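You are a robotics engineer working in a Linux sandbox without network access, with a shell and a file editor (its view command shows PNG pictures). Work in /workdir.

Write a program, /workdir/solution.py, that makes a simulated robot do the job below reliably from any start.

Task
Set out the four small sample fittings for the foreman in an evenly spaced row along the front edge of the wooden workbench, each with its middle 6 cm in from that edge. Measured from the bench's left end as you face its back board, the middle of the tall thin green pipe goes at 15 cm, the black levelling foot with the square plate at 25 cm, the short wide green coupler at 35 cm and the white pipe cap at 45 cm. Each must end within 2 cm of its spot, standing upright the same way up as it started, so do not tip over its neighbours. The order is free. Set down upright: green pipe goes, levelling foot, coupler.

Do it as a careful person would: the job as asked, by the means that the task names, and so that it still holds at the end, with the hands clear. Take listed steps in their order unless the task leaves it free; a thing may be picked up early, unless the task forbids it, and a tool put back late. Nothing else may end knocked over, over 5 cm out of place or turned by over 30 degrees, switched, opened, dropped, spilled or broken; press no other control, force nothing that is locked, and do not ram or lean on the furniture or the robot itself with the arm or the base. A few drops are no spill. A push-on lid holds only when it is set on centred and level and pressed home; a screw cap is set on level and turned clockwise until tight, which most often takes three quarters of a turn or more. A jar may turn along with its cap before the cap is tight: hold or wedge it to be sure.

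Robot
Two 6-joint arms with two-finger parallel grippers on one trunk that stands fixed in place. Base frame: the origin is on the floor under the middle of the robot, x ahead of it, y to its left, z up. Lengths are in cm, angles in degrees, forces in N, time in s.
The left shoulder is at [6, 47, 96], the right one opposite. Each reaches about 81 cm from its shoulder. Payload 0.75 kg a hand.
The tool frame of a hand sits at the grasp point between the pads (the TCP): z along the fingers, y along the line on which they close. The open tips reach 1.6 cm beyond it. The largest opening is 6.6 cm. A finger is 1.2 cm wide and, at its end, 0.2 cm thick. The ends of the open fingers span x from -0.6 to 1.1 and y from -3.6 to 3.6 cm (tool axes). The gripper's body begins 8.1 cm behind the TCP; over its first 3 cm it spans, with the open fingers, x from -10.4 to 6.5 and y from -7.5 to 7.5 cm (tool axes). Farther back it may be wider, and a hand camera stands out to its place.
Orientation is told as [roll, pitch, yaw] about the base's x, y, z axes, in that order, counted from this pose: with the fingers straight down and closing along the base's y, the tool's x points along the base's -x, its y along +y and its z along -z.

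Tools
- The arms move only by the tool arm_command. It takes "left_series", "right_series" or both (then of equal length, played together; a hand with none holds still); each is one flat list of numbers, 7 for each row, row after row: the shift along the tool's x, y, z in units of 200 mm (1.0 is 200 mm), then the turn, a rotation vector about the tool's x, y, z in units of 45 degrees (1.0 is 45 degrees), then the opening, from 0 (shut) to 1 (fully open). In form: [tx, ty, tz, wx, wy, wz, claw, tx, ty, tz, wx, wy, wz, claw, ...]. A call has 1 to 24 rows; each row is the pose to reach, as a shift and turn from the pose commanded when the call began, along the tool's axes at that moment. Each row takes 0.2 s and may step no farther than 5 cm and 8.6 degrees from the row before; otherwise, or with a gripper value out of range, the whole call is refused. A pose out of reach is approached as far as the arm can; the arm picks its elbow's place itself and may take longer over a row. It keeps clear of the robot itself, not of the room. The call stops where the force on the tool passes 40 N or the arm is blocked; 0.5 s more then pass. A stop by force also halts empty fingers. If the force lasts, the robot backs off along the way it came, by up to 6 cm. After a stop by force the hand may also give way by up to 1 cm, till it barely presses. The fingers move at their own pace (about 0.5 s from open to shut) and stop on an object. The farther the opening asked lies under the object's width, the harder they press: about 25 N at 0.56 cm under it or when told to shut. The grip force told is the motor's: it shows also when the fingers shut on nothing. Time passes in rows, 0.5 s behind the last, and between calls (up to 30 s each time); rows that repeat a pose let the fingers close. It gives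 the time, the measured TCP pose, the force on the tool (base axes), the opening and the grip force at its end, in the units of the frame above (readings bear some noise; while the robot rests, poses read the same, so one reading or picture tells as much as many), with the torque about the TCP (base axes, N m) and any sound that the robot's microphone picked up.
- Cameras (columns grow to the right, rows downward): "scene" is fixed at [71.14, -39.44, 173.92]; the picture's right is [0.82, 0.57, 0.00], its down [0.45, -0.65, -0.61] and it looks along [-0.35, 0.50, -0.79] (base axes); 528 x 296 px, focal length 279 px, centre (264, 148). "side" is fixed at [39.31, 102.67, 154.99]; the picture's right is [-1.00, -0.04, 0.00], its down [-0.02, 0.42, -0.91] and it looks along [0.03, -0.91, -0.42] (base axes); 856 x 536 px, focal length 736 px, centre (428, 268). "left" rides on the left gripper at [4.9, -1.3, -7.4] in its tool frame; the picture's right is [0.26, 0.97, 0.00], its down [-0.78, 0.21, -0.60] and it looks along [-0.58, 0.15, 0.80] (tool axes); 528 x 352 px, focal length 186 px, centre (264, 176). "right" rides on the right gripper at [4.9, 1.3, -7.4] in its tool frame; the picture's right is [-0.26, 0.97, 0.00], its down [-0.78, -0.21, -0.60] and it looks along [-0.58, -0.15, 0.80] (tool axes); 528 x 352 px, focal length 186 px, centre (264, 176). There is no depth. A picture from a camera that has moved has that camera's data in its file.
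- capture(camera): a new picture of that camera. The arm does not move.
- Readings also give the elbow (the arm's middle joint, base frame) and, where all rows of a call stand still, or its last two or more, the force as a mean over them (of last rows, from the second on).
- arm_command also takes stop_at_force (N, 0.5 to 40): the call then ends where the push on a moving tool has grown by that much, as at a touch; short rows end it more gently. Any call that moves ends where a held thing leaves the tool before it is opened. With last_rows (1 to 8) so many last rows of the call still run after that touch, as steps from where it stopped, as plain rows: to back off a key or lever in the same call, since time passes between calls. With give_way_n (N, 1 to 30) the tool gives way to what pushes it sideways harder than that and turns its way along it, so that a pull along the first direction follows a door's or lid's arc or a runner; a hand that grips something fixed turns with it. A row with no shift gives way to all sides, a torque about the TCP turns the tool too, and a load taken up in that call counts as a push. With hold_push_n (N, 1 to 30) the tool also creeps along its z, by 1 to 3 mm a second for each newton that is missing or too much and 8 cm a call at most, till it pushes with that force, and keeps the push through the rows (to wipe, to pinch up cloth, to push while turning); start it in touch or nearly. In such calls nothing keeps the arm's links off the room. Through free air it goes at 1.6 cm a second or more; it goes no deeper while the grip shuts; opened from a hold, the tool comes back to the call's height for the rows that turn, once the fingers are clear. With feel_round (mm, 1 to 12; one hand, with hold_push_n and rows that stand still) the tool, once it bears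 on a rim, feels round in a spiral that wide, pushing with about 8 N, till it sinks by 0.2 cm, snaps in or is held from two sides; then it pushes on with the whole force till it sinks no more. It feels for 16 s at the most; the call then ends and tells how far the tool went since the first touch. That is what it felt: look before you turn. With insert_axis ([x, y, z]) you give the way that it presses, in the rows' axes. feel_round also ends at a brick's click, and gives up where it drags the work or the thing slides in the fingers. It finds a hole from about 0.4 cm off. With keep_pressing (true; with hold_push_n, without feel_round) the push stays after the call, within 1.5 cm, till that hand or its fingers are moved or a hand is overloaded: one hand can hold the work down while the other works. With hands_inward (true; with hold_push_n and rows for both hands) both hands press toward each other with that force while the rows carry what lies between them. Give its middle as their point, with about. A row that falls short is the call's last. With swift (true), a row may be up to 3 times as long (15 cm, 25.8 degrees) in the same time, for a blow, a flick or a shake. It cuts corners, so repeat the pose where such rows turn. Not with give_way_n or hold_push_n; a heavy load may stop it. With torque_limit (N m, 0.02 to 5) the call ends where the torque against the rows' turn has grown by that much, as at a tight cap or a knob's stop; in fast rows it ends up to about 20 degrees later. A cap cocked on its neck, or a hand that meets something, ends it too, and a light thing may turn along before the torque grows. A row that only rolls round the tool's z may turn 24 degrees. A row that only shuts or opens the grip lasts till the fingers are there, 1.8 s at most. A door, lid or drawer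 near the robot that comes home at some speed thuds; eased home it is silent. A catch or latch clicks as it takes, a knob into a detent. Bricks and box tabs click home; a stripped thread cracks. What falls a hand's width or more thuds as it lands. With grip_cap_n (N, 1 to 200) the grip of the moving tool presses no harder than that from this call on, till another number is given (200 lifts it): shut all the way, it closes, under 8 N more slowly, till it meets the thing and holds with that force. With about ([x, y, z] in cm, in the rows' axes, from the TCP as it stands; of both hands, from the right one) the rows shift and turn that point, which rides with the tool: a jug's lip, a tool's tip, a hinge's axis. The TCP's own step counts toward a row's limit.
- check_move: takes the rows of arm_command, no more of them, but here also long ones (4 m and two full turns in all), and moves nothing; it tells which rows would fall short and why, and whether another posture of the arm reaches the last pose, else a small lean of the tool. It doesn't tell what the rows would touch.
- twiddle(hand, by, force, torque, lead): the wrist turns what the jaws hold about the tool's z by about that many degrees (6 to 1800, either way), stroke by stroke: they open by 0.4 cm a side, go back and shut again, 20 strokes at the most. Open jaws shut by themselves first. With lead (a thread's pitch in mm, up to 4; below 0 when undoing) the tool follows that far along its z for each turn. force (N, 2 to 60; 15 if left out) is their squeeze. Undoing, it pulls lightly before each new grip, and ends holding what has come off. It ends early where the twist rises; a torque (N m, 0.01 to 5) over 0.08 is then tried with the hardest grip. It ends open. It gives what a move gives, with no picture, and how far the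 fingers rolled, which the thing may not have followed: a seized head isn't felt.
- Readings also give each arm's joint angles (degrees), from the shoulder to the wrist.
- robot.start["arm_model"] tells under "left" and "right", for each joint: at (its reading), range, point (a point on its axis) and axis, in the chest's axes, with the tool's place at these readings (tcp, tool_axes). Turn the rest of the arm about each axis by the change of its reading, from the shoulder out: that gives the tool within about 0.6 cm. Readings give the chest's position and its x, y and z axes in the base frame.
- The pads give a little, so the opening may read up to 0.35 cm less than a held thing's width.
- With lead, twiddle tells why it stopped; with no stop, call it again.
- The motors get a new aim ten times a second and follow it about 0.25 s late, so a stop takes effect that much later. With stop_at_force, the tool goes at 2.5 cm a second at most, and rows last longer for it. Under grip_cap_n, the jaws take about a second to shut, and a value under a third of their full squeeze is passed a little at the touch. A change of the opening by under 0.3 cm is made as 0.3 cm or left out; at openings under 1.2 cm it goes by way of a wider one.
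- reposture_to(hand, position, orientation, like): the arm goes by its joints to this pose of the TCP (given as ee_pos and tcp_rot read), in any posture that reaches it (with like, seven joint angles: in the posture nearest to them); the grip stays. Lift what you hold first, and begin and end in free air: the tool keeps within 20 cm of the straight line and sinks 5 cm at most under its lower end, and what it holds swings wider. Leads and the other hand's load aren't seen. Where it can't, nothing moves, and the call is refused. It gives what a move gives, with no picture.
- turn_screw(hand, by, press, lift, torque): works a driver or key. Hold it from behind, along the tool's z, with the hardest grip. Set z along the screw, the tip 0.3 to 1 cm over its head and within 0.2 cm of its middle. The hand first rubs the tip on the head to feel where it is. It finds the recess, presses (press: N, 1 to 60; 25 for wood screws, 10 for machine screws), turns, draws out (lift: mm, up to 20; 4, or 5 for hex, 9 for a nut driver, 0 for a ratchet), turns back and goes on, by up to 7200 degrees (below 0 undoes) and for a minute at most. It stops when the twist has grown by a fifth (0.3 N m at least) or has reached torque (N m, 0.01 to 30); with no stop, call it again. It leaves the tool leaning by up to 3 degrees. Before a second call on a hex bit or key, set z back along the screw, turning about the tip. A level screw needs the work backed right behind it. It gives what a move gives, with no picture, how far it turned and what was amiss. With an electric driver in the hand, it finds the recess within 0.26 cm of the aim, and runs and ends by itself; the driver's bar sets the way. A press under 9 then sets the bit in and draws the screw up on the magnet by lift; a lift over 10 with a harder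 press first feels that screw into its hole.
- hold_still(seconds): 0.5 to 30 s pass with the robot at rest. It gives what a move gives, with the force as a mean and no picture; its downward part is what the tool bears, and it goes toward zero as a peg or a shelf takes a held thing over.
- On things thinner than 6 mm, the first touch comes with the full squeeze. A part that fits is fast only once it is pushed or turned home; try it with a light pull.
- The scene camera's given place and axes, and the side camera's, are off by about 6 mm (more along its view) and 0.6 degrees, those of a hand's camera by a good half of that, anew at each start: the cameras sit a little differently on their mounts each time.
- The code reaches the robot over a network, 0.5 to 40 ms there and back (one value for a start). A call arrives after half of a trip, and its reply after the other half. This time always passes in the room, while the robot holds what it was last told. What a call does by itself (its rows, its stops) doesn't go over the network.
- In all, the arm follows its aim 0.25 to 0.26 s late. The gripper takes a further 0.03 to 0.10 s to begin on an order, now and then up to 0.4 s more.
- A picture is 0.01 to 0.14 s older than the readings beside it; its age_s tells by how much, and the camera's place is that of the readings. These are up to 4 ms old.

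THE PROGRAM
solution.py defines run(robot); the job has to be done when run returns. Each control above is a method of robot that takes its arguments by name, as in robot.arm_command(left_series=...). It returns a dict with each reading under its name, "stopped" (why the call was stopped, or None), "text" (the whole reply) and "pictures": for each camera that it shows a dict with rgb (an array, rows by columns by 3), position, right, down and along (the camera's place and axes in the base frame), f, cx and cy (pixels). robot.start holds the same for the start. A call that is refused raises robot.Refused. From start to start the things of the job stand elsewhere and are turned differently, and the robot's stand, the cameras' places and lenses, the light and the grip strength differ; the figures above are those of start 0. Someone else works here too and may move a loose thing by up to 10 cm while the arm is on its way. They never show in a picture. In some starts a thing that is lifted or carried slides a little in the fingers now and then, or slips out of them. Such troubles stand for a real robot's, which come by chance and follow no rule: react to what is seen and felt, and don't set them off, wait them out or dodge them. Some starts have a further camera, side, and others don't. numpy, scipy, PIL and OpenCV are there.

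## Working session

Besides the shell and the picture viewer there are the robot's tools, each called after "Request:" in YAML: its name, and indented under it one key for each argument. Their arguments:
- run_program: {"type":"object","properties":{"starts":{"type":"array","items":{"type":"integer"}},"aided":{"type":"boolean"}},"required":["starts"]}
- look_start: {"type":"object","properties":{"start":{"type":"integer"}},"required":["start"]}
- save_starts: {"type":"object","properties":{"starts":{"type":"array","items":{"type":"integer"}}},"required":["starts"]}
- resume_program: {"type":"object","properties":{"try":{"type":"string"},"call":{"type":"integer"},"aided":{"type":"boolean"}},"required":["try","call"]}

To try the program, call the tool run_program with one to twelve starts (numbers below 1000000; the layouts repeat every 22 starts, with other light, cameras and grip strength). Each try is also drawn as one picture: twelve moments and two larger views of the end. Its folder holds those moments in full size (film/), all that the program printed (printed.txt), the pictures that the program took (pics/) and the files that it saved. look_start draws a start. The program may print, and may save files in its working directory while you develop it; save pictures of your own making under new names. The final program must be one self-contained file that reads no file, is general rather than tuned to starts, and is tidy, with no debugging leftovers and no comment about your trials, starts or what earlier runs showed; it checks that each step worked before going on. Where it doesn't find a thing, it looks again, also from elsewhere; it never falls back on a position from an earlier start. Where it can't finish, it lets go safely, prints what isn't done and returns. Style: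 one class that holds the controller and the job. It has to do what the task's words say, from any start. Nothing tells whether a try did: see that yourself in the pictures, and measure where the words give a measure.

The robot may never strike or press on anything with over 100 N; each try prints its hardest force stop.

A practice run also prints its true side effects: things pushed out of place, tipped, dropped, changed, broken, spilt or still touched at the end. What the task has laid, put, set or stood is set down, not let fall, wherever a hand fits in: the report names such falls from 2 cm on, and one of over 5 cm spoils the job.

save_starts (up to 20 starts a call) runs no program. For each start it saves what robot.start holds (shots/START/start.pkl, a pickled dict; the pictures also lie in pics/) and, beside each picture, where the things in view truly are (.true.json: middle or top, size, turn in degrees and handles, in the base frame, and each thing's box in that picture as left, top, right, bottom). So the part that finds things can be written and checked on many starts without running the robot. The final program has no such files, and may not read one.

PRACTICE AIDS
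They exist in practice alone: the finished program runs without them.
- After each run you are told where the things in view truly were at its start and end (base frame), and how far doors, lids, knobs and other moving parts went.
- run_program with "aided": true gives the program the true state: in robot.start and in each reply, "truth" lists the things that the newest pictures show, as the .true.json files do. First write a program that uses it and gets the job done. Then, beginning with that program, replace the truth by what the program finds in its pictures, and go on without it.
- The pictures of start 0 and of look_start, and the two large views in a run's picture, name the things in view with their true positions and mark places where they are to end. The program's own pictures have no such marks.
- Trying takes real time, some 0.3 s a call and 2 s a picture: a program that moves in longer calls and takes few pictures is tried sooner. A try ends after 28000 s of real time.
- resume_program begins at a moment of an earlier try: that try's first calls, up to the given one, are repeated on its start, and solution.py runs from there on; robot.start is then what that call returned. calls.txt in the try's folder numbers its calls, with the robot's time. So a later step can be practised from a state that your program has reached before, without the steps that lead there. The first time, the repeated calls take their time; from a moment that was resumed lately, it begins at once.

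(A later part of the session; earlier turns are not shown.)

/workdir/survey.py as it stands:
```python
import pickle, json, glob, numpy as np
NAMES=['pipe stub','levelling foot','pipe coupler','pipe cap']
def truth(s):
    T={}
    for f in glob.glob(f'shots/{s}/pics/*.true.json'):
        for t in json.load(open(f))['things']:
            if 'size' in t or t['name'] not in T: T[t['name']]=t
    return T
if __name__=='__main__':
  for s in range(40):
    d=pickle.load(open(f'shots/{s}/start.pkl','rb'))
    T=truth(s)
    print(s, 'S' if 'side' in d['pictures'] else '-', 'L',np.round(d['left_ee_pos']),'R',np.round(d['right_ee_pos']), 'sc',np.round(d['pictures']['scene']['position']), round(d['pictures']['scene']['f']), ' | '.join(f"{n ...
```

```bash
cd /workdir; ls runs/004_start0 runs/004_start0/pics | head -60; cut -c1-230 runs/004_start0/printed.txt | head -95
```

```text
runs/004_start0:
calls.txt
film
film.png
log.pkl
pics
printed.txt
solution.py

runs/004_start0/pics:
000_left.json
000_left.png
000_right.json
000_right.png
000_scene.json
000_scene.png
000_side.json
000_side.png
002_right.json
002_right.png
004_right.json
004_right.png
006_right.json
006_right.png
009_right.json
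009_right.png
010_scene.json
010_scene.png
011_side.json
011_side.png
021_right.json
021_right.png
024_right.json
024_right.png
026_right.json
026_right.png
029_right.json
029_right.png
031_right.json
031_right.png
032_scene.json
032_scene.png
033_side.json
033_side.png
043_right.json
043_right.png
046_right.json
046_right.png
048_right.json
048_right.png
051_right.json
051_right.png
053_right.json
053_right.png
054_scene.json
054_scene.png
055_side.json
055_side.png
065_right.json
065_right.png
dict_keys(['stopped', 'text', 'time_s', 'left_ee_pos', 'left_tcp_rot', 'left_wrist_force', 'left_wrist_torque', 'left_grip_width', 'left_gripper_force', 'left_joint angles', 'left_elbow', 'right_ee_pos', 'right_tcp_rot', 'right_wr
[{'name': 'pipe stub', 'centre': [63.4, 17.6, 94.5], 'size': [2.4, 2.4, 9.0], 'yaw': -90.0, 'tilt': 0, 'foot_top_z': [90.0, 99.0]}, {'name': 'levelling foot', 'centre': [48.4, -2.9, 93.7], 'size': [6.0, 6.0, 7.5], 'yaw': -127.0, '
right t 2.4 cmd [ 42.69 -16.84 112.  ] err [ 0.19  0.21 -1.  ] rot [-1.4  1.7 -0.1] F [14.6, 12.5, 8.1] None [] [39.5, 5.2, 0.0, 78.4, -0.1, 68.6, 0.2]
time_s: 2.4
left_ee_pos: [26.44, 64.41, 111.97]
left_tcp_rot: [-0.9, 1.1, 0.1]
left_wrist_force: [1.2, -0.6, 1.2]
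left_wrist_torque: [-0.13, 0.23, 0.04]
left_grip_width: 6.6
left_gripper_force: 0.1
left_joint angles: [-40.4, -15.2, 0.0, 94.8, 0.0, 101.9, -40.4]
left_elbow: [4.38, 45.6, 126.5]
right_ee_pos: [42.88, -16.63, 111.0]
right_tcp_rot: [0.0, -27.8, 39.3]
right_wrist_force: [14.6, 12.5, 8.1]
right_wrist_torque: [-0.3, 0.25, -0.02]
right_grip_width: 6.6
right_gripper_force: 0.0
right_joint angles: [39.5, 5.2, 0.0, 78.4, -0.1, 68.6, 0.2]
right_elbow: [12.7, -41.5, 125.3]
right joints allow a turn about the tool's z of: [170.0, -170.0]
chest position: [0.01, -0.0, 96.01]
chest axes: [[1.0, 0.0, 0.0], [0.0, 1.0, 0.0], [0.0, 0.0, 1.0]]
taken
right t 3.5 cmd [ 43.46 -16.21 103.49] err [-0.08 -0.15  0.83] rot [-0.1  0.1 -0.1] F [-0.3, 1.2, 6.3] None [] [39.3, 5.2, 0.0, 91.9, 0.0, 53.1, -0.1]
right t 4.5 cmd [ 45.01 -14.94 100.03] err [-0.1  -0.25  0.79] rot [-0.1  0.2 -0.1] F [0.7, -0.5, 5.3] None [] [39.3, 9.9, 0.0, 92.4, 0.1, 48.0, -0.1]
right t 5.4 cmd [ 46.17 -13.99  97.43] err [-0.29 -0.43  0.5 ] rot [-0.4  0.5 -0.2] F [-7.5, -6.9, 1.3] None [] [39.2, 13.8, 0.0, 92.4, 0.1, 44.6, -0.1]
right t 6.3 cmd [ 46.17 -13.69  97.43] err [-0.29 -0.44  0.18] rot [-0.5  0.8 -0.1] F [-10.7, -10.3, -1.6] None [] [39.5, 14.4, 0.0, 92.1, 0.0, 44.5, 0.1]
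right t 7.0 cmd [ 46.17 -13.39  97.43] err [-0.29 -0.46  0.21] rot [-0.4  0.7 -0.1] F [-11.9, -10.7, -3.0] None [] [39.8, 14.6, 0.0, 91.7, -0.2, 44.5, 0.5]
right t 7.7 cmd [ 46.17 -12.99  97.43] err [-0.27 -0.46  0.2 ] rot [-0.4  0.5 -0. ] F [-11.8, -11.8, -2.9] None [] [40.2, 15.1, 0.0, 91.1, -0.5, 44.5, 1.1]
right t 8.4 cmd [ 46.17 -13.99  97.43] err [-0.17  0.05 -0.17] rot [-0.7  0.8  0.1] F [5.7, 6.6, 3.5] None [] [39.6, 15.1, 0.0, 91.8, -0.1, 44.4, 0.1]
right t 9.2 cmd [ 46.17 -13.99  97.73] err [-0.18  0.02 -0.51] rot [-0.7  1.   0. ] F [2.7, 3.6, -1.9] None [] [39.6, 15.1, 0.0, 91.8, 0.0, 44.4, 0.1]
right t 9.9 cmd [ 46.17 -13.99  98.03] err [-0.26 -0.07 -0.88] rot [-0.9  1.3  0. ] F [-2.3, -0.5, -5.1] None [] [39.6, 15.0, 0.0, 91.8, 0.0, 44.8, 0.1]
right t 10.6 cmd [ 46.17 -13.99  98.43] err [-0.32 -0.1  -1.18] rot [-1.1  1.5  0. ] F [-4.1, -2.4, -7.9] None [] [39.5, 15.0, 0.0, 91.5, 0.0, 45.5, 0.1]
right t 11.4 cmd [ 46.17 -13.99  97.43] err [-0.15  0.01 -0.24] rot [-0.6  0.9  0. ] F [6.6, 7.0, 4.4] None [] [39.5, 15.0, 0.0, 91.9, 0.0, 44.3, 0.1]
right t 13.1 cmd [ 42.69 -16.84 112.  ] err [ 0.2   0.32 -1.61] rot [-1.5  2.   0.2] F [0.5, 1.5, -7.8] None [] [39.6, 5.4, 0.0, 79.3, 0.1, 67.8, -0.1]
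right t 14.5 cmd [ 52.81 -22.27 112.  ] err [-0.29 -0.01  0.15] rot [0.  0.7 0.4] F [-16.7, -8.5, -10.2] None [] [27.8, 15.0, 0.0, 63.3, 0.5, 72.4, -0.4]
right t 15.6 cmd [ 53.69 -21.8  104.09] err [-0.14 -0.1   0.75] rot [0.2 0.4 0.1] F [2.1, 1.2, 5.9] None [] [27.7, 15.8, 0.0, 76.2, 0.4, 58.3, -0.3]
right t 16.6 cmd [ 55.46 -20.87 100.63] err [-0.26 -0.21  0.36] rot [-0.   0.8 -0. ] F [-7.5, -4.2, 1.4] None [] [27.7, 20.5, 0.0, 76.5, 0.4, 53.8, -0.3]
right t 17.5 cmd [ 56.79 -20.17  98.03] err [-0.34 -0.31  0.04] rot [-0.2  1.2 -0.1] F [-14.9, -9.4, -1.6] None [] [27.6, 24.4, 0.0, 75.7, 0.4, 51.1, -0.3]
right t 18.4 cmd [ 56.79 -19.87  98.03] err [-0.24 -0.31 -0.06] rot [-0.2  1.  -0.1] F [-16.3, -9.5, -3.2] None [] [27.9, 24.8, 0.0, 75.3, 0.3, 50.9, 0.0]
right t 19.1 cmd [ 56.79 -19.57  98.03] err [-0.23 -0.29  0.02] rot [-0.1  0.9 -0. ] F [-16.8, -9.4, -3.9] None [] [28.2, 25.1, 0.0, 74.9, 0.1, 50.9, 0.4]
right t 19.8 cmd [ 56.79 -19.17  98.03] err [-0.18 -0.28  0.09] rot [-0.1  0.7  0. ] F [-17.6, -10.8, -4.3] None [] [28.6, 25.4, 0.0, 74.1, -0.2, 51.1, 0.9]
right t 20.6 cmd [ 56.79 -20.17  98.03] err [-0.09  0.16 -0.24] rot [-0.3  1.1 -0. ] F [8.4, 4.6, 5.4] None [] [28.0, 25.4, 0.0, 74.6, 0.2, 51.1, 0.1]
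right t 21.3 cmd [ 56.79 -20.17  98.33] err [-0.09  0.1  -0.62] rot [-0.3  1.2 -0.1] F [3.4, 3.4, 0.4] None [] [27.9, 25.4, 0.0, 74.8, 0.3, 51.0, 0.0]
right t 22.0 cmd [ 56.79 -20.17  98.63] err [-0.22  0.04 -0.98] rot [-0.5  1.5 -0.1] F [-3.6, -1.4, -4.4] None [] [27.9, 25.4, 0.0, 74.8, 0.3, 51.5, 0.0]
right t 22.8 cmd [ 56.79 -20.17  99.03] err [-0.25  0.04 -1.17] rot [-0.7  1.8 -0. ] F [-9.4, -4.3, -6.8] None [] [27.9, 25.4, 0.0, 74.3, 0.3, 52.2, 0.0]
right t 23.5 cmd [ 56.79 -20.17  98.03] err [-0.14  0.07 -0.39] rot [-0.4  1.3 -0.1] F [9.5, 5.4, 4.3] None [] [27.9, 25.4, 0.0, 74.9, 0.3, 51.1, 0.0]
right t 25.0 cmd [ 52.81 -22.27 112.  ] err [ 0.31  0.3  -2.06] rot [-1.   2.4  0.1] F [0.3, 1.6, -8.2] None [] [27.9, 17.2, 0.0, 63.7, 0.3, 71.8, -0.1]
right t 26.8 cmd [ 43.55  -7.95 112.  ] err [-0.09 -0.44  0.17] rot [-0.   0.4 -0.3] F [-14.0, -14.8, -11.9] None [] [45.8, 17.5, 0.0, 59.6, 0.3, 73.3, 0.0]
right t 27.7 cmd [ 44.24  -7.23 107.29] err [-0.06 -0.31  0.67] rot [ 0.2  0.2 -0.2] F [1.9, 1.3, 7.4] None [] [45.8, 18.2, 0.0, 66.8, 0.4, 65.0, -0.2]
right t 28.7 cmd [ 45.63  -5.78 103.83] err [-0.04 -0.35  0.57] rot [ 0.   0.3 -0.2] F [0.1, 0.0, 4.8] None [] [45.8, 22.5, 0.0, 66.9, 0.4, 60.8, -0.3]
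right t 29.6 cmd [ 46.67  -4.7  101.23] err [-0.15 -0.44  0.12] rot [-0.4  0.7 -0.2] F [-12.4, -14.6, -3.7] None [] [45.8, 26.1, 0.0, 66.9, 0.4, 57.9, -0.3]
right t 30.5 cmd [ 46.67  -4.4  101.23] err [-0.18 -0.46  0.05] rot [-0.3  0.6  0.1] F [-14.1, -15.6, -4.3] None [] [46.0, 26.5, 0.0, 66.5, 0.4, 57.8, -0.3]
right t 31.2 cmd [ 46.67  -4.1  101.23] err [-0.11 -0.33  0.16] rot [-0.2  0.4  0.1] F [-14.2, -17.4, -6.6] None [] [46.4, 27.1, 0.0, 65.3, 0.1, 58.0, 0.1]
right t 31.9 cmd [ 46.67  -3.7  101.23] err [-0.1  -0.32  0.11] rot [-0.2  0.3  0.1] F [-15.3, -17.0, -6.7] None [] [46.7, 27.8, 0.0, 64.3, -0.2, 58.4, 0.5]
right t 32.7 cmd [ 46.67  -4.7  101.23] err [-0.15  0.11 -1.09] rot [-1.2  1.1  0.1] F [11.8, 14.2, 4.1] None [] [46.3, 27.8, 0.0, 66.2, 0.0, 57.8, 0.0]
right t 33.4 cmd [ 46.67  -4.7  101.53] err [-0.17  0.06 -1.48] rot [-1.2  1.3  0.1] F [0.9, 0.5, -4.8] None [] [46.3, 27.8, 0.0, 66.3, 0.0, 57.8, 0.0]
right t 34.1 cmd [ 46.67  -4.7  101.83] err [-0.21  0.01 -1.57] rot [-1.4  1.4  0.1] F [-4.5, -4.2, -7.5] None [] [46.3, 27.7, 0.0, 65.9, 0.0, 58.5, 0.0]
right t 34.9 cmd [ 46.67  -4.7  102.23] err [-0.18  0.03 -1.52] rot [-1.4  1.4  0.1] F [-6.2, -5.1, -7.6] None [] [46.3, 27.7, 0.0, 65.0, 0.0, 59.3, 0.0]
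right t 35.6 cmd [ 46.67  -4.7  101.23] err [-0.09  0.1  -0.85] rot [-1.   1.1  0.1] F [11.2, 12.9, 4.6] None [] [46.2, 27.7, 0.0, 65.8, 0.0, 58.1, 0.0]
right t 36.9 cmd [ 43.55  -7.95 112.  ] err [ 0.28  0.34 -2.05] rot [-1.8  1.9  0.1] F [-0.1, 1.0, -9.0] None [] [46.1, 20.2, 0.0, 59.1, 0.1, 73.3, -0.1]
right t 39.5 cmd [ 27.26  -9.98 112.65] err [ 0.48  0.37 -0.98] rot [-1.3  0.6  0. ] F [11.4, 17.7, 7.4] None [] [59.9, 18.5, 0.0, 53.9, -0.1, 109.0, 59.8]
left t 43.6 cmd [ 55.39  21.7  112.  ] err [-0.14  0.33 -0.46] rot [0.1 1.8 0.3] F [-11.9, 7.3, -7.6] None [] [26.6, 14.1, 0.0, 69.1, 0.8, 58.6, -0.2]
left t 44.6 cmd [ 56.53  21.12 107.69] err [-0.08  0.13  0.11] rot [-0.1  1.3  0.2] F [1.9, -0.5, 5.7] None [] [26.9, 16.3, 0.0, 73.3, 0.7, 51.6, -0.1]
left t 45.5 cmd [ 58.82  19.94 104.63] err [-0.25  0.17 -0.59] rot [0.3 2.1 0.2] F [-15.2, 7.9, -4.1] None [] [26.9, 22.1, 0.0, 71.4, 0.6, 48.6, -0.1]
left t 46.5 cmd [ 60.54  19.07 102.33] err [-0.35  0.19 -0.58] rot [0.3 2.1 0.2] F [-16.2, 8.7, -3.0] None [] [27.0, 26.4, 0.0, 68.8, 0.6, 46.8, 0.0]
left t 47.3 cmd [ 60.54  19.37 102.33] err [-0.31 -0.13 -0.56] rot [0.3 2.  0.2] F [-10.7, 4.4, 0.2] None [] [27.0, 26.5, 0.0, 68.7, 0.6, 46.7, 0.0]
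left t 48.0 cmd [ 60.54  19.67 102.33] err [-0.14 -0.23 -0.55] rot [0.2 1.7 0.2] F [4.9, -3.6, 5.3] None [] [26.6, 26.5, 0.0, 68.7, 0.9, 46.4, -0.5]
left t 48.8 cmd [ 60.54  20.07 102.33] err [-0.11 -0.26 -1.01] rot [0.3 2.1 0.1] F [9.2, -5.0, 3.9] None [] [26.2, 26.5, 0.0, 69.4, 1.3, 46.2, -1.1]
left t 49.7 cmd [ 60.54  19.07 102.33] err [-0.24  0.16 -0.57] rot [0.2 1.7 0.2] F [-16.4, 9.9, -5.0] None [] [26.9, 26.5, 0.0, 68.8, 0.7, 46.3, -0.1]
left t 50.4 cmd [ 60.54  19.07 102.63] err [-0.19  0.11 -0.6 ] rot [0.2 1.7 0.2] F [-13.1, 6.4, -3.4] None [] [26.9, 26.6, 0.0, 68.2, 0.6, 46.9, -0.1]
left t 51.2 cmd [ 60.54  19.07 102.93] err [-0.17  0.11 -0.68] rot [0.2 1.7 0.2] F [-16.6, 9.1, -4.8] None [] [26.9, 26.6, 0.0, 67.7, 0.6, 47.4, -0.1]
left t 51.9 cmd [ 60.54  19.07 103.33] err [-0.19  0.08 -0.79] rot [0.2 1.8 0.2] F [-14.5, 9.1, -5.7] None [] [27.0, 26.6, 0.0, 67.1, 0.6, 48.1, 0.0]
left t 52.6 cmd [ 60.54  19.07 102.33] err [-0.1   0.06 -0.19] rot [0.  1.4 0.2] F [3.4, -1.8, 5.9] None [] [27.0, 26.6, 0.0, 68.0, 0.6, 46.8, 0.0]
left t 54.0 cmd [ 55.39  21.7  112.  ] err [ 0.41 -0.28 -2.37] rot [1.  3.3 0. ] F [0.5, -1.1, -7.2] None [] [27.0, 16.4, 0.0, 68.6, 0.6, 58.4, 0.0]
left t 58.1 cmd [ 26.44  64.4  111.97] err [-0.12 -0.25  0.03] rot [-0.8  0.7  0.1] F [-7.3, -6.2, -9.1] None [] [-40.2, -16.0, 0.0, 95.5, 0.1, 101.6, -40.1]
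```

```bash
cd /workdir; python3 - <<'E'
import pickle, numpy as np, cv2
L=pickle.load(open('runs/004_start0/log.pkl','rb'))
ims=[]
for r in L:
    if r['tag'].endswith('back') or r['tag'].endswith('12'): continue
    p=r['pictures'][r['hand']]
    im=p['rgb'][:,:,::-1].copy()
    for c,h in (((48.1,-12.4),3.6),((48.4,-2.9),7.5),((59,-19),4.2),((63.4,17.6),9)):
        for z in (90,90+h):
            d=np.array([*c,z])-p['position']; Z=d@p['along']
            if Z>1: cv2.circle(im,(int(p['cx']+p['f']*d@p['right']/Z),int(p['cy']+p['f']*d@p['down']/Z)),2,(0,0,255),-1)
    cv2.putText(im,r['tag'],(5,20),0,0.6,(0,255,255),2); ims.append(im)
cv2.imwrite('v/m1.png',np.vstack([np.hstack(ims[i:i+3]) for i in range(0,12,3)]))
print(L[0]['truth'][0], L[0].keys())
E
```

```text
{'name': 'pipe stub', 'centre': [63.4, 17.6, 94.5], 'size': [2.4, 2.4, 9.0], 'yaw': -90.0, 'tilt': 0, 'foot_top_z': [90.0, 99.0]} dict_keys(['stopped', 'text', 'taken', 'truth', 'pictures', 'tag', 'hand', 'cmd'])
```

View /workdir/v/m1.png

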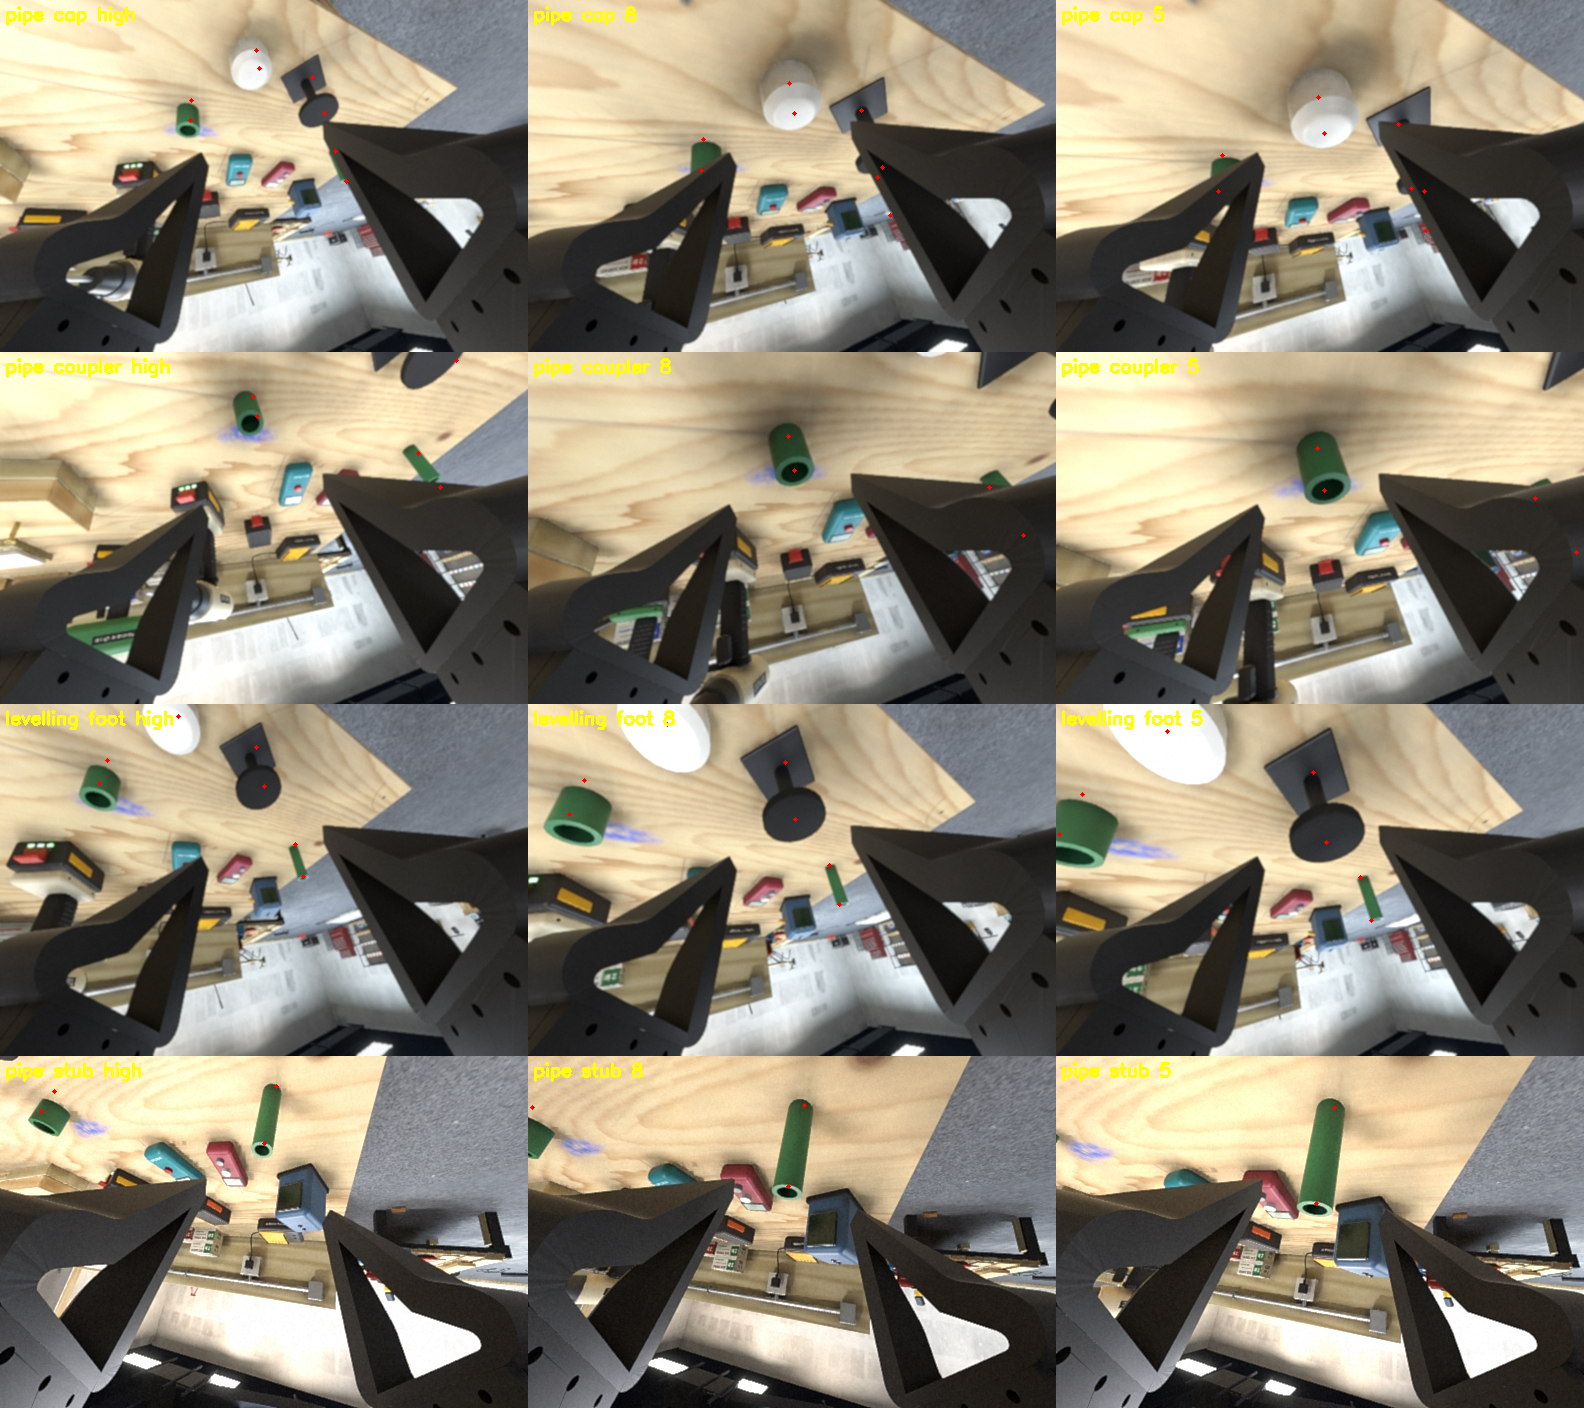

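```bash
cd /workdir; cat > ortho.py <<'E'
import sys, pickle, numpy as np, cv2
def ortho(p,res=0.3):
    X,Y=np.meshgrid(np.arange(95,15,-res),np.arange(45,-60,-res),indexing='ij')
    d=np.stack([X,Y,X*0+90],-1)-p['position']; Z=d@p['along']
    u=p['cx']+p['f']*(d@p['right'])/Z-.5; v=p['cy']+p['f']*(d@p['down'])/Z-.5
    return cv2.remap(p['rgb'],u.astype('f4'),v.astype('f4'),cv2.INTER_LINEAR)
ims=[]
for a in sys.argv[2:]:
    s,c=a.split(':'); d=pickle.load(open(f'shots/{s}/start.pkl','rb'))
    im=ortho(d['pictures'][c])[:,:,::-1].copy(); cv2.putText(im,a,(5,20),0,0.6,(0,0,255),2); ims.append(im)
cv2.imwrite(sys.argv[1],np.vstack([np.hstack(ims[i:i+4]) for i in range(0,len(ims),4)]))
E
python3 ortho.py v/m1.png 3:scene 7:scene 13:scene 20:scene 35:scene 37:scene 38:scene 22:scene 9:side 11:side 15:side 19:side 20:side 0:side 18:side 13:side
```

```text
(no output)
```

View /workdir/v/m1.png

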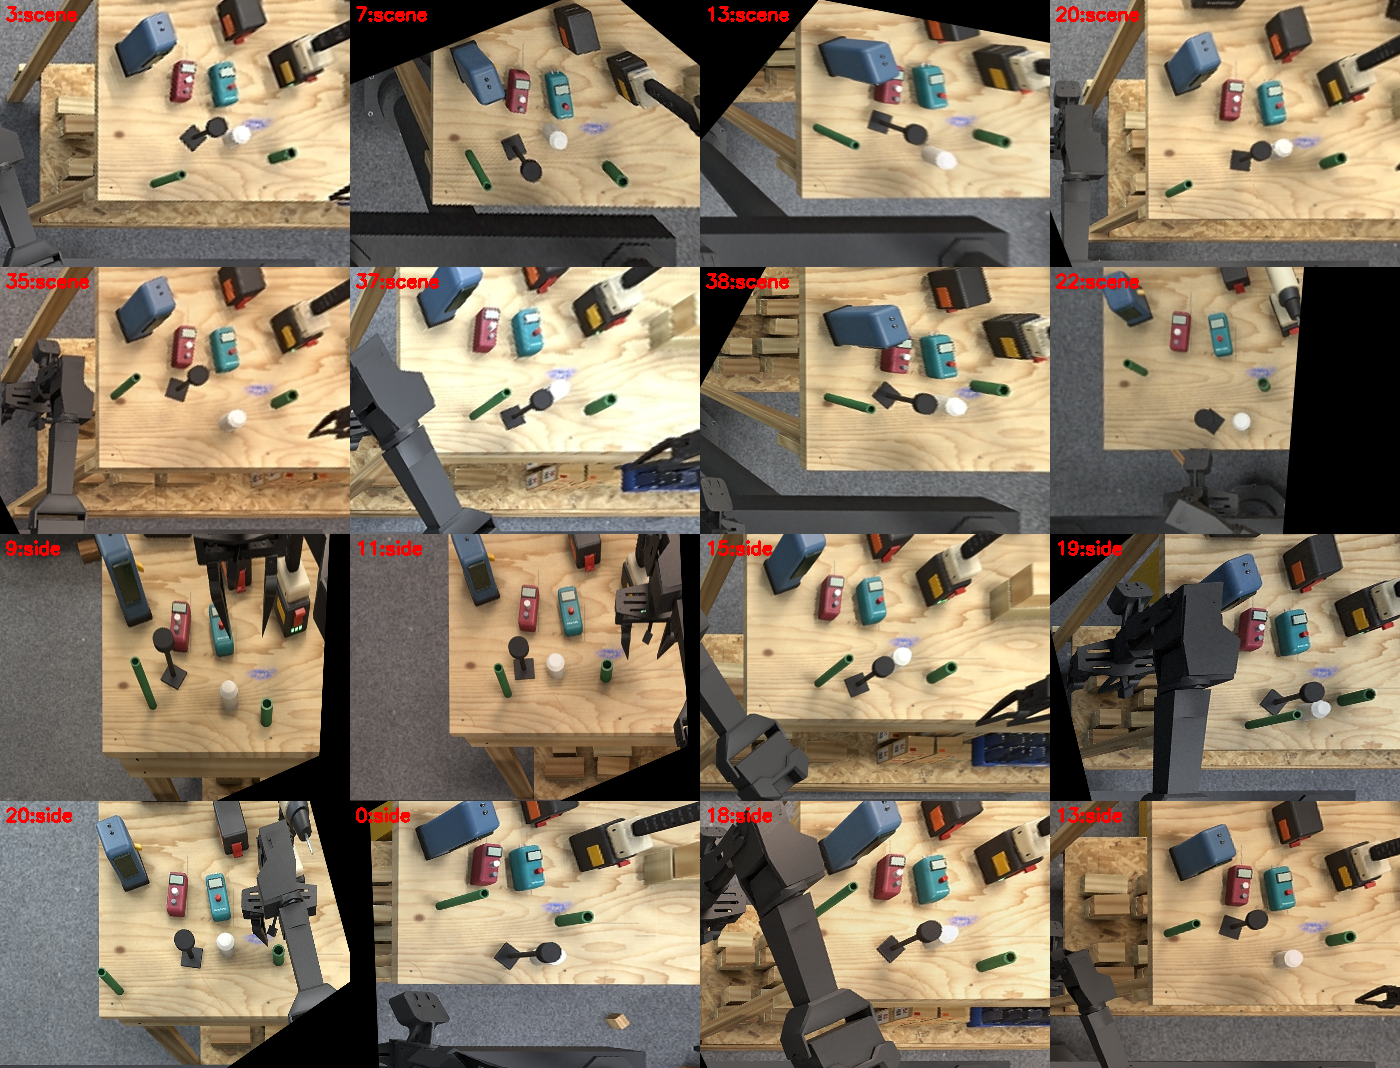

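```bash
cd /workdir; cat > gview.py <<'E'
import sys, pickle, numpy as np, cv2
from scipy.spatial.transform import Rotation as Rot
R0=np.diag([-1.,1,-1])
def ori(r,p,y): return Rot.from_euler('xyz',[r,p,y],degrees=True).as_matrix()@R0
def proj(p,X):
    d=X-p['position']; Z=d@p['along']
    return np.stack([p['cx']+p['f']*(d@p['right'])/Z,p['cy']+p['f']*(d@p['down'])/Z],-1)
BOX=[((-.6,1.1),(-3.6,3.6),(0,1.6)),((-2,2),(-7.5,7.5),(-8.1,-5)),((-3,3),(-10,10),(-11,-8.1)),((3.5,6.5),(-2.8,2.8),(-10,-6.5)),((-11.5,-3),(-2.6,2.6),(-14,-8.1)),((-3.5,3.5),(-3.5,3.5),(-23,-11))]
ims=[]
for s,c,h in ((0,'side','right'),(9,'side','left'),(9,'side','right'),(8,'side','left'),(4,'side','right'),(2,'side','right'),(17,'side','right'),(12,'side','right')):
    d=pickle.load(open(f'shots/{s}/start.pkl','rb')); p=d['pictures'][c]
    P=np.array(d[h+'_ee_pos']); R=ori(*d[h+'_tcp_rot'])
    m=P-R[:,2]*9; cen=proj(p,m); half=17*p['f']/((m-p['position'])@p['along']); k=200/half
    im=cv2.warpAffine(p['rgb'],np.array([[k,0,200-k*(cen[0]-.5)],[0,k,200-k*(cen[1]-.5)]]),(400,400),flags=cv2.INTER_CUBIC)
    im=(255*(im/255.)**.55).astype('u1')[:,:,::-1].copy()
    for b in BOX:
        V=np.array([[x,y,z] for x in b[0] for y in b[1] for z in b[2]]); U=((proj(p,P+V@R.T)-cen)*k+200).astype(int)
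        for i in range(8):
            for j in (1,2,4):
                if not i&j: cv2.line(im,tuple(map(int,U[i])),tuple(map(int,U[i|j])),(0,255,255),1)
    ims.append(im)
cv2.imwrite('v/m1.png',np.vstack([np.hstack(ims[i:i+4]) for i in range(0,len(ims),4)]))
E
python3 gview.py; python3 - <<'E'
import pickle, numpy as np, cv2
L=pickle.load(open('/workdir/runs/004_start0/log.pkl','rb'))
ims=[]
for r in L:
    if r['tag'] in('pipe cap 5','levelling foot 5','pipe coupler 5'):
        im=r['pictures']['right']['rgb'][25:175,190:340,::-1]
        ims.append(cv2.resize((255*(im/255.)**(.6 if 'foot' in r['tag'] else 1.5)).astype('u1'),(400,400),interpolation=cv2.INTER_CUBIC))
d=pickle.load(open('/workdir/shots/9/start.pkl','rb')); im=d['pictures']['side']['rgb'][240:440,470:670,::-1]
ims.append(cv2.resize((255*(im/255.)**.8).astype('u1'),(400,400),interpolation=cv2.INTER_CUBIC))
a=cv2.imread('/workdir/v/m1.png'); cv2.imwrite('/workdir/v/m1.png',np.vstack([a,np.hstack(ims)]))
E
```

```text
(no output)
```

View /workdir/v/m1.png

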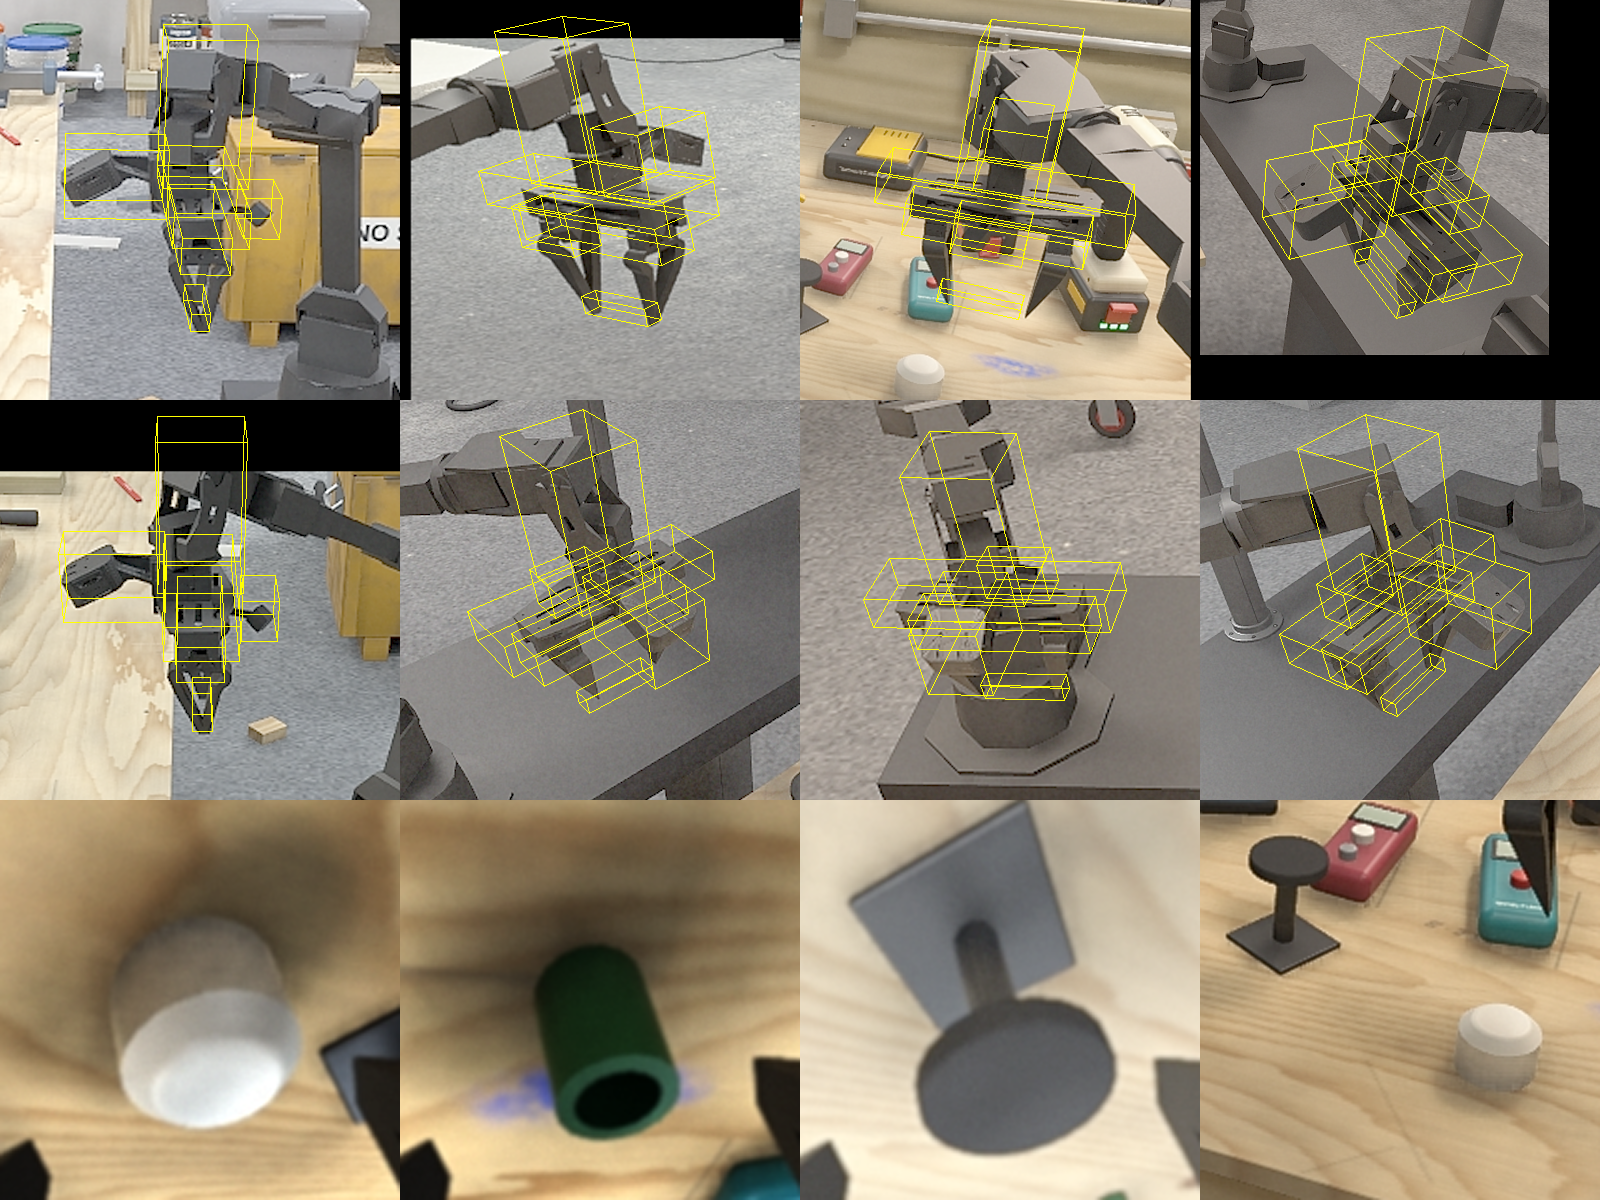

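Request:
save_starts:
  starts: [40,41,42,43,44,45,46,47,48,49,50,51,52,53,54,55,56,57,58,59]

```text
shots/40: start.pkl, pics/000_scene.true.json, pics/000_right.true.json, pics/000_left.true.json, pics/000_side.true.json
shots/41: start.pkl, pics/000_scene.true.json, pics/000_right.true.json, pics/000_left.true.json, pics/000_side.true.json
shots/42: start.pkl, pics/000_scene.true.json, pics/000_right.true.json, pics/000_left.true.json, pics/000_side.true.json
shots/43: start.pkl, pics/000_scene.true.json, pics/000_right.true.json, pics/000_left.true.json, pics/000_side.true.json
shots/44: start.pkl, pics/000_scene.true.json, pics/000_right.true.json, pics/000_left.true.json, pics/000_side.true.json
shots/45: start.pkl, pics/000_scene.true.json, pics/000_right.true.json, pics/000_left.true.json, pics/000_side.true.json
shots/46: start.pkl, pics/000_scene.true.json, pics/000_right.true.json, pics/000_left.true.json, pics/000_side.true.json
shots/47: start.pkl, pics/000_scene.true.json, pics/000_right.true.json, pics/000_left.true.json, pics/000_side.true.json
shots/48: start.pkl, pics/000_scene.true.json, pics/000_right.true.json, pics/000_left.true.json, pics/000_side.true.json
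shots/49: start.pkl, pics/000_scene.true.json, pics/000_right.true.json, pics/000_left.true.json, pics/000_side.true.json
shots/50: start.pkl, pics/000_scene.true.json, pics/000_right.true.json, pics/000_left.true.json, pics/000_side.true.json
shots/51: start.pkl, pics/000_scene.true.json, pics/000_right.true.json, pics/000_left.true.json, pics/000_side.true.json
shots/52: start.pkl, pics/000_scene.true.json, pics/000_right.true.json, pics/000_left.true.json, pics/000_side.true.json
shots/53: start.pkl, pics/000_scene.true.json, pics/000_right.true.json, pics/000_left.true.json, pics/000_side.true.json
shots/54: start.pkl, pics/000_scene.true.json, pics/000_right.true.json, pics/000_left.true.json, pics/000_side.true.json
shots/55: start.pkl, pics/000_scene.true.json, pics/000_right.true.json, pics/000_left.true.json, pics/000_side.true.json
shots/56: start.pkl, pics/000_scene.true.json, pics/000_right.true.json, pics/000_left.true.json, pics/000_side.true.json
shots/57: start.pkl, pics/000_scene.true.json, pics/000_right.true.json, pics/000_left.true.json, pics/000_side.true.json
shots/58: start.pkl, pics/000_scene.true.json, pics/000_right.true.json, pics/000_left.true.json, pics/000_side.true.json
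shots/59: start.pkl, pics/000_scene.true.json, pics/000_right.true.json, pics/000_left.true.json, pics/000_side.true.json
```

```bash
cd /workdir; cat > colst.py <<'E'
import pickle, json, numpy as np, cv2
from survey import *
rows={n:[] for n in NAMES}; tiles={n:[] for n in NAMES}; W=[]
for s in range(60):
    d=pickle.load(open(f'shots/{s}/start.pkl','rb'))
    if 'side' not in d['pictures']: print('no side',s)
    for c in ('scene','side'):
        p=d['pictures'][c]; im=p['rgb'].astype(float)
        R,G,B=im[...,0],im[...,1],im[...,2]
        m=(R>G)&(G>B*1.04)&(R>120)&(B>.45*R); w=np.median(im[m&(R>np.percentile(R[m],35))],0); W.append(w)
        for t in json.load(open(f'shots/{s}/pics/000_{c}.true.json'))['things']:
            if t['name'] in NAMES and 'box' in t:
                l,tp,r,b=t['box']; h=max(r-l,b-tp)*.75; k=28/h
                tiles[t['name']].append(cv2.warpAffine(p['rgb'],np.array([[k,0,28-k*(l+r)/2],[0,k,28-k*(tp+b)/2]]),(56,56))[:,:,::-1])
W=np.array(W); print(np.percentile(W,[0,10,50,90,100],axis=0)); print(np.percentile(W[:,1:]/W[:,:1],[0,10,50,90,100],axis=0))
out=[]
for n,k in (('pipe cap',4),('levelling foot',2),('pipe coupler',1),('pipe stub',1)):
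    T=tiles[n][:26*k]; out+=[np.hstack(T[i:i+26]) for i in range(0,26*k,26)]
cv2.imwrite('v/m1.png',np.vstack(out))
E
python3 colst.py
```

```text
[[170.  153.  107. ]
 [188.9 161.9 121.9]
 [211.5 182.  139. ]
 [238.1 209.1 162.1]
 [255.  238.  179. ]]
[[0.77777778 0.54040404]
 [0.82989281 0.60612126]
 [0.86958052 0.66509308]
 [0.90478345 0.71626955]
 [0.975      0.82941176]]
```

View /workdir/v/m1.png

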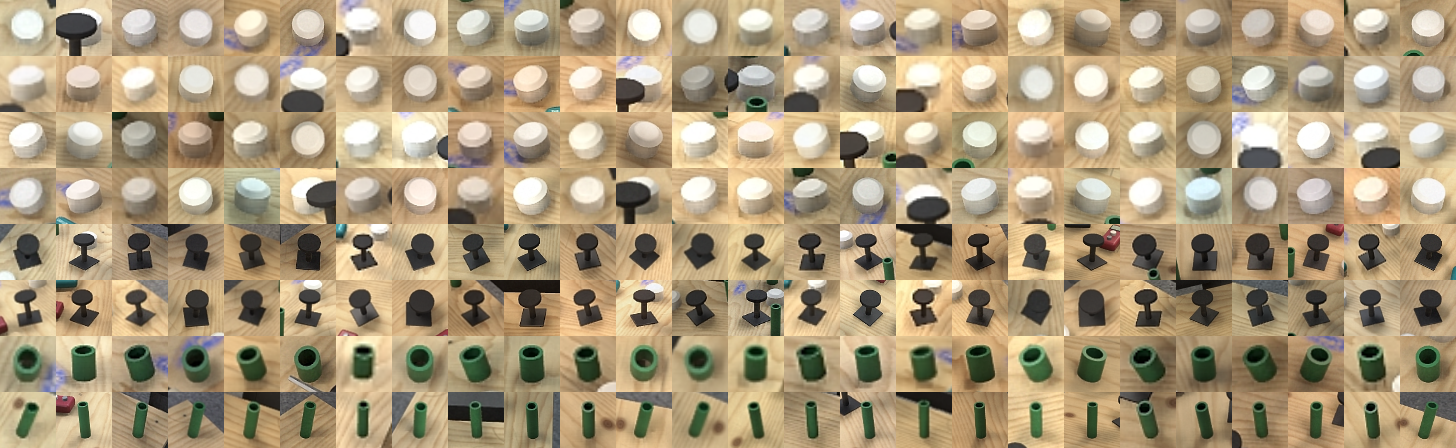

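```bash
cd /workdir; df -h . | tail -1; cat > lag.py <<'E'
import re, pickle, numpy as np
from scipy.spatial.transform import Rotation as Rot
R0=np.diag([-1.,1,-1])
def ori(r,p,y): return Rot.from_euler('xyz',[r,p,y],degrees=True).as_matrix()@R0
st=pickle.load(open('shots/0/start.pkl','rb')); J=[0,1,3,4,5,6]
def fk(h,q):
    m=st['arm_model'][h]; R=np.eye(3); t=np.zeros(3); ax=[];pt=[]
    for k,j in enumerate(J):
        a=np.array(m['axis'][j]); a/=np.linalg.norm(a); p=np.array(m['point'][j])
        ax.append(R@a); pt.append(R@p+t)
        Rj=Rot.from_rotvec(a*np.radians(q[k]-m['at'][j])).as_matrix(); t=t+R@(p-Rj@p); R=R@Rj
    P=R@m['tcp']+t
    return P+[0,0,96],R@np.array(m['tool_axes']).T,np.array([np.r_[np.cross(a,P-p),a] for a,p in zip(ax,pt)]).T
def ik(h,P,R,q):
    q=np.array(q,float)
    for _ in range(10):
        p,r,Jm=fk(h,q); q+=np.degrees(np.linalg.solve(Jm,np.r_[P-p,Rot.from_matrix(R@r.T).as_rotvec()]))
    return q
np.set_printoptions(precision=2,suppress=True,linewidth=200)
prev={}; A={}
for l in open('runs/004_start0/printed.txt'):
    if ' cmd ' not in l: continue
    h=l.split()[0]; g=[np.array([float(x) for x in s.replace(',',' ').split()]) for s in re.findall(r'\[([^\]]*)\]',l)]
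    c,e,rot,F,_,q=g; q=q[J]
    p,r,_=fk(h,q); Rc=Rot.from_rotvec(np.radians(rot)).as_matrix().T@r
    qc=ik(h,c,Rc,q)
    if h in prev:
        for j in range(6):
            if abs(q[j]-prev[h][j])>0.35: A.setdefault((h,j,int(np.sign(q[j]-prev[h][j]))),[]).append(qc[j]-q[j])
    prev[h]=q; A.setdefault('fk',[]).append(np.linalg.norm(p-c-e))
print('fk err',np.max(A.pop('fk')))
for k in sorted(A): print(k,np.array(A[k]))
E
python3 lag.py
```

```text
/dev/vda        252G  1.7G   80G   3% /
fk err 0.10579961868964284
('left', 0, -1) [-0.12 -0.11 -0.18]
('left', 0, 1) [0.19]
('left', 1, -1) [-2.78 -0.19]
('left', 1, 1) [-0.4  -0.52 -0.3 ]
('left', 2, -1) [0.38 0.27 0.27 0.25 0.26 0.17]
('left', 2, 1) [1.22 1.14 0.86 1.   0.18]
('left', 3, -1) [-0.63 -0.16]
('left', 3, 1) [-0.5]
('left', 4, -1) [-1.93 -1.87 -1.97 -1.69]
('left', 4, 1) [-1.35 -1.31 -1.26 -1.61 -1.04]
('left', 5, -1) [-0.41 -0.25 -0.31]
('left', 5, 1) [0.05]
('right', 0, -1) [-0.19  0.06 -0.16 -0.2 ]
('right', 0, 1) [0.24 0.3  0.31 0.19 0.22]
('right', 1, -1) [-1.97 -2.07 -2.23 -1.97]
('right', 1, 1) [0.71 0.88 0.59 0.7  0.1  0.25 0.36 0.34 0.22 0.5  0.48 0.54 0.67 0.44 0.54]
('right', 2, -1) [-0.29 -0.44  0.15  0.25 -0.04 -0.08 -0.2   0.11  0.05 -0.2  -0.5  -0.97 -0.32 -0.69 -0.55 -0.22  0.22  0.99]
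('right', 2, 1) [1.06 0.57 0.4  0.41 1.15 1.13 0.73 0.51 0.13 0.61]
('right', 3, 1) [ 0.1  -0.54 -0.18]
('right', 4, -1) [-1.61 -1.5  -1.4  -1.16 -1.67 -1.3  -1.45 -1.42 -1.01 -1.12 -0.81 -0.63 -1.03]
('right', 4, 1) [-0.76 -0.58 -0.69 -0.97 -0.66 -0.93 -0.32 -0.36 -0.2  -0.31 -0.54 -0.61 -0.44]
('right', 5, -1) [-0.13 -0.15 -0.12]
('right', 5, 1) [0.27 0.35 0.46 0.45 0.36 0.39 0.27]
```

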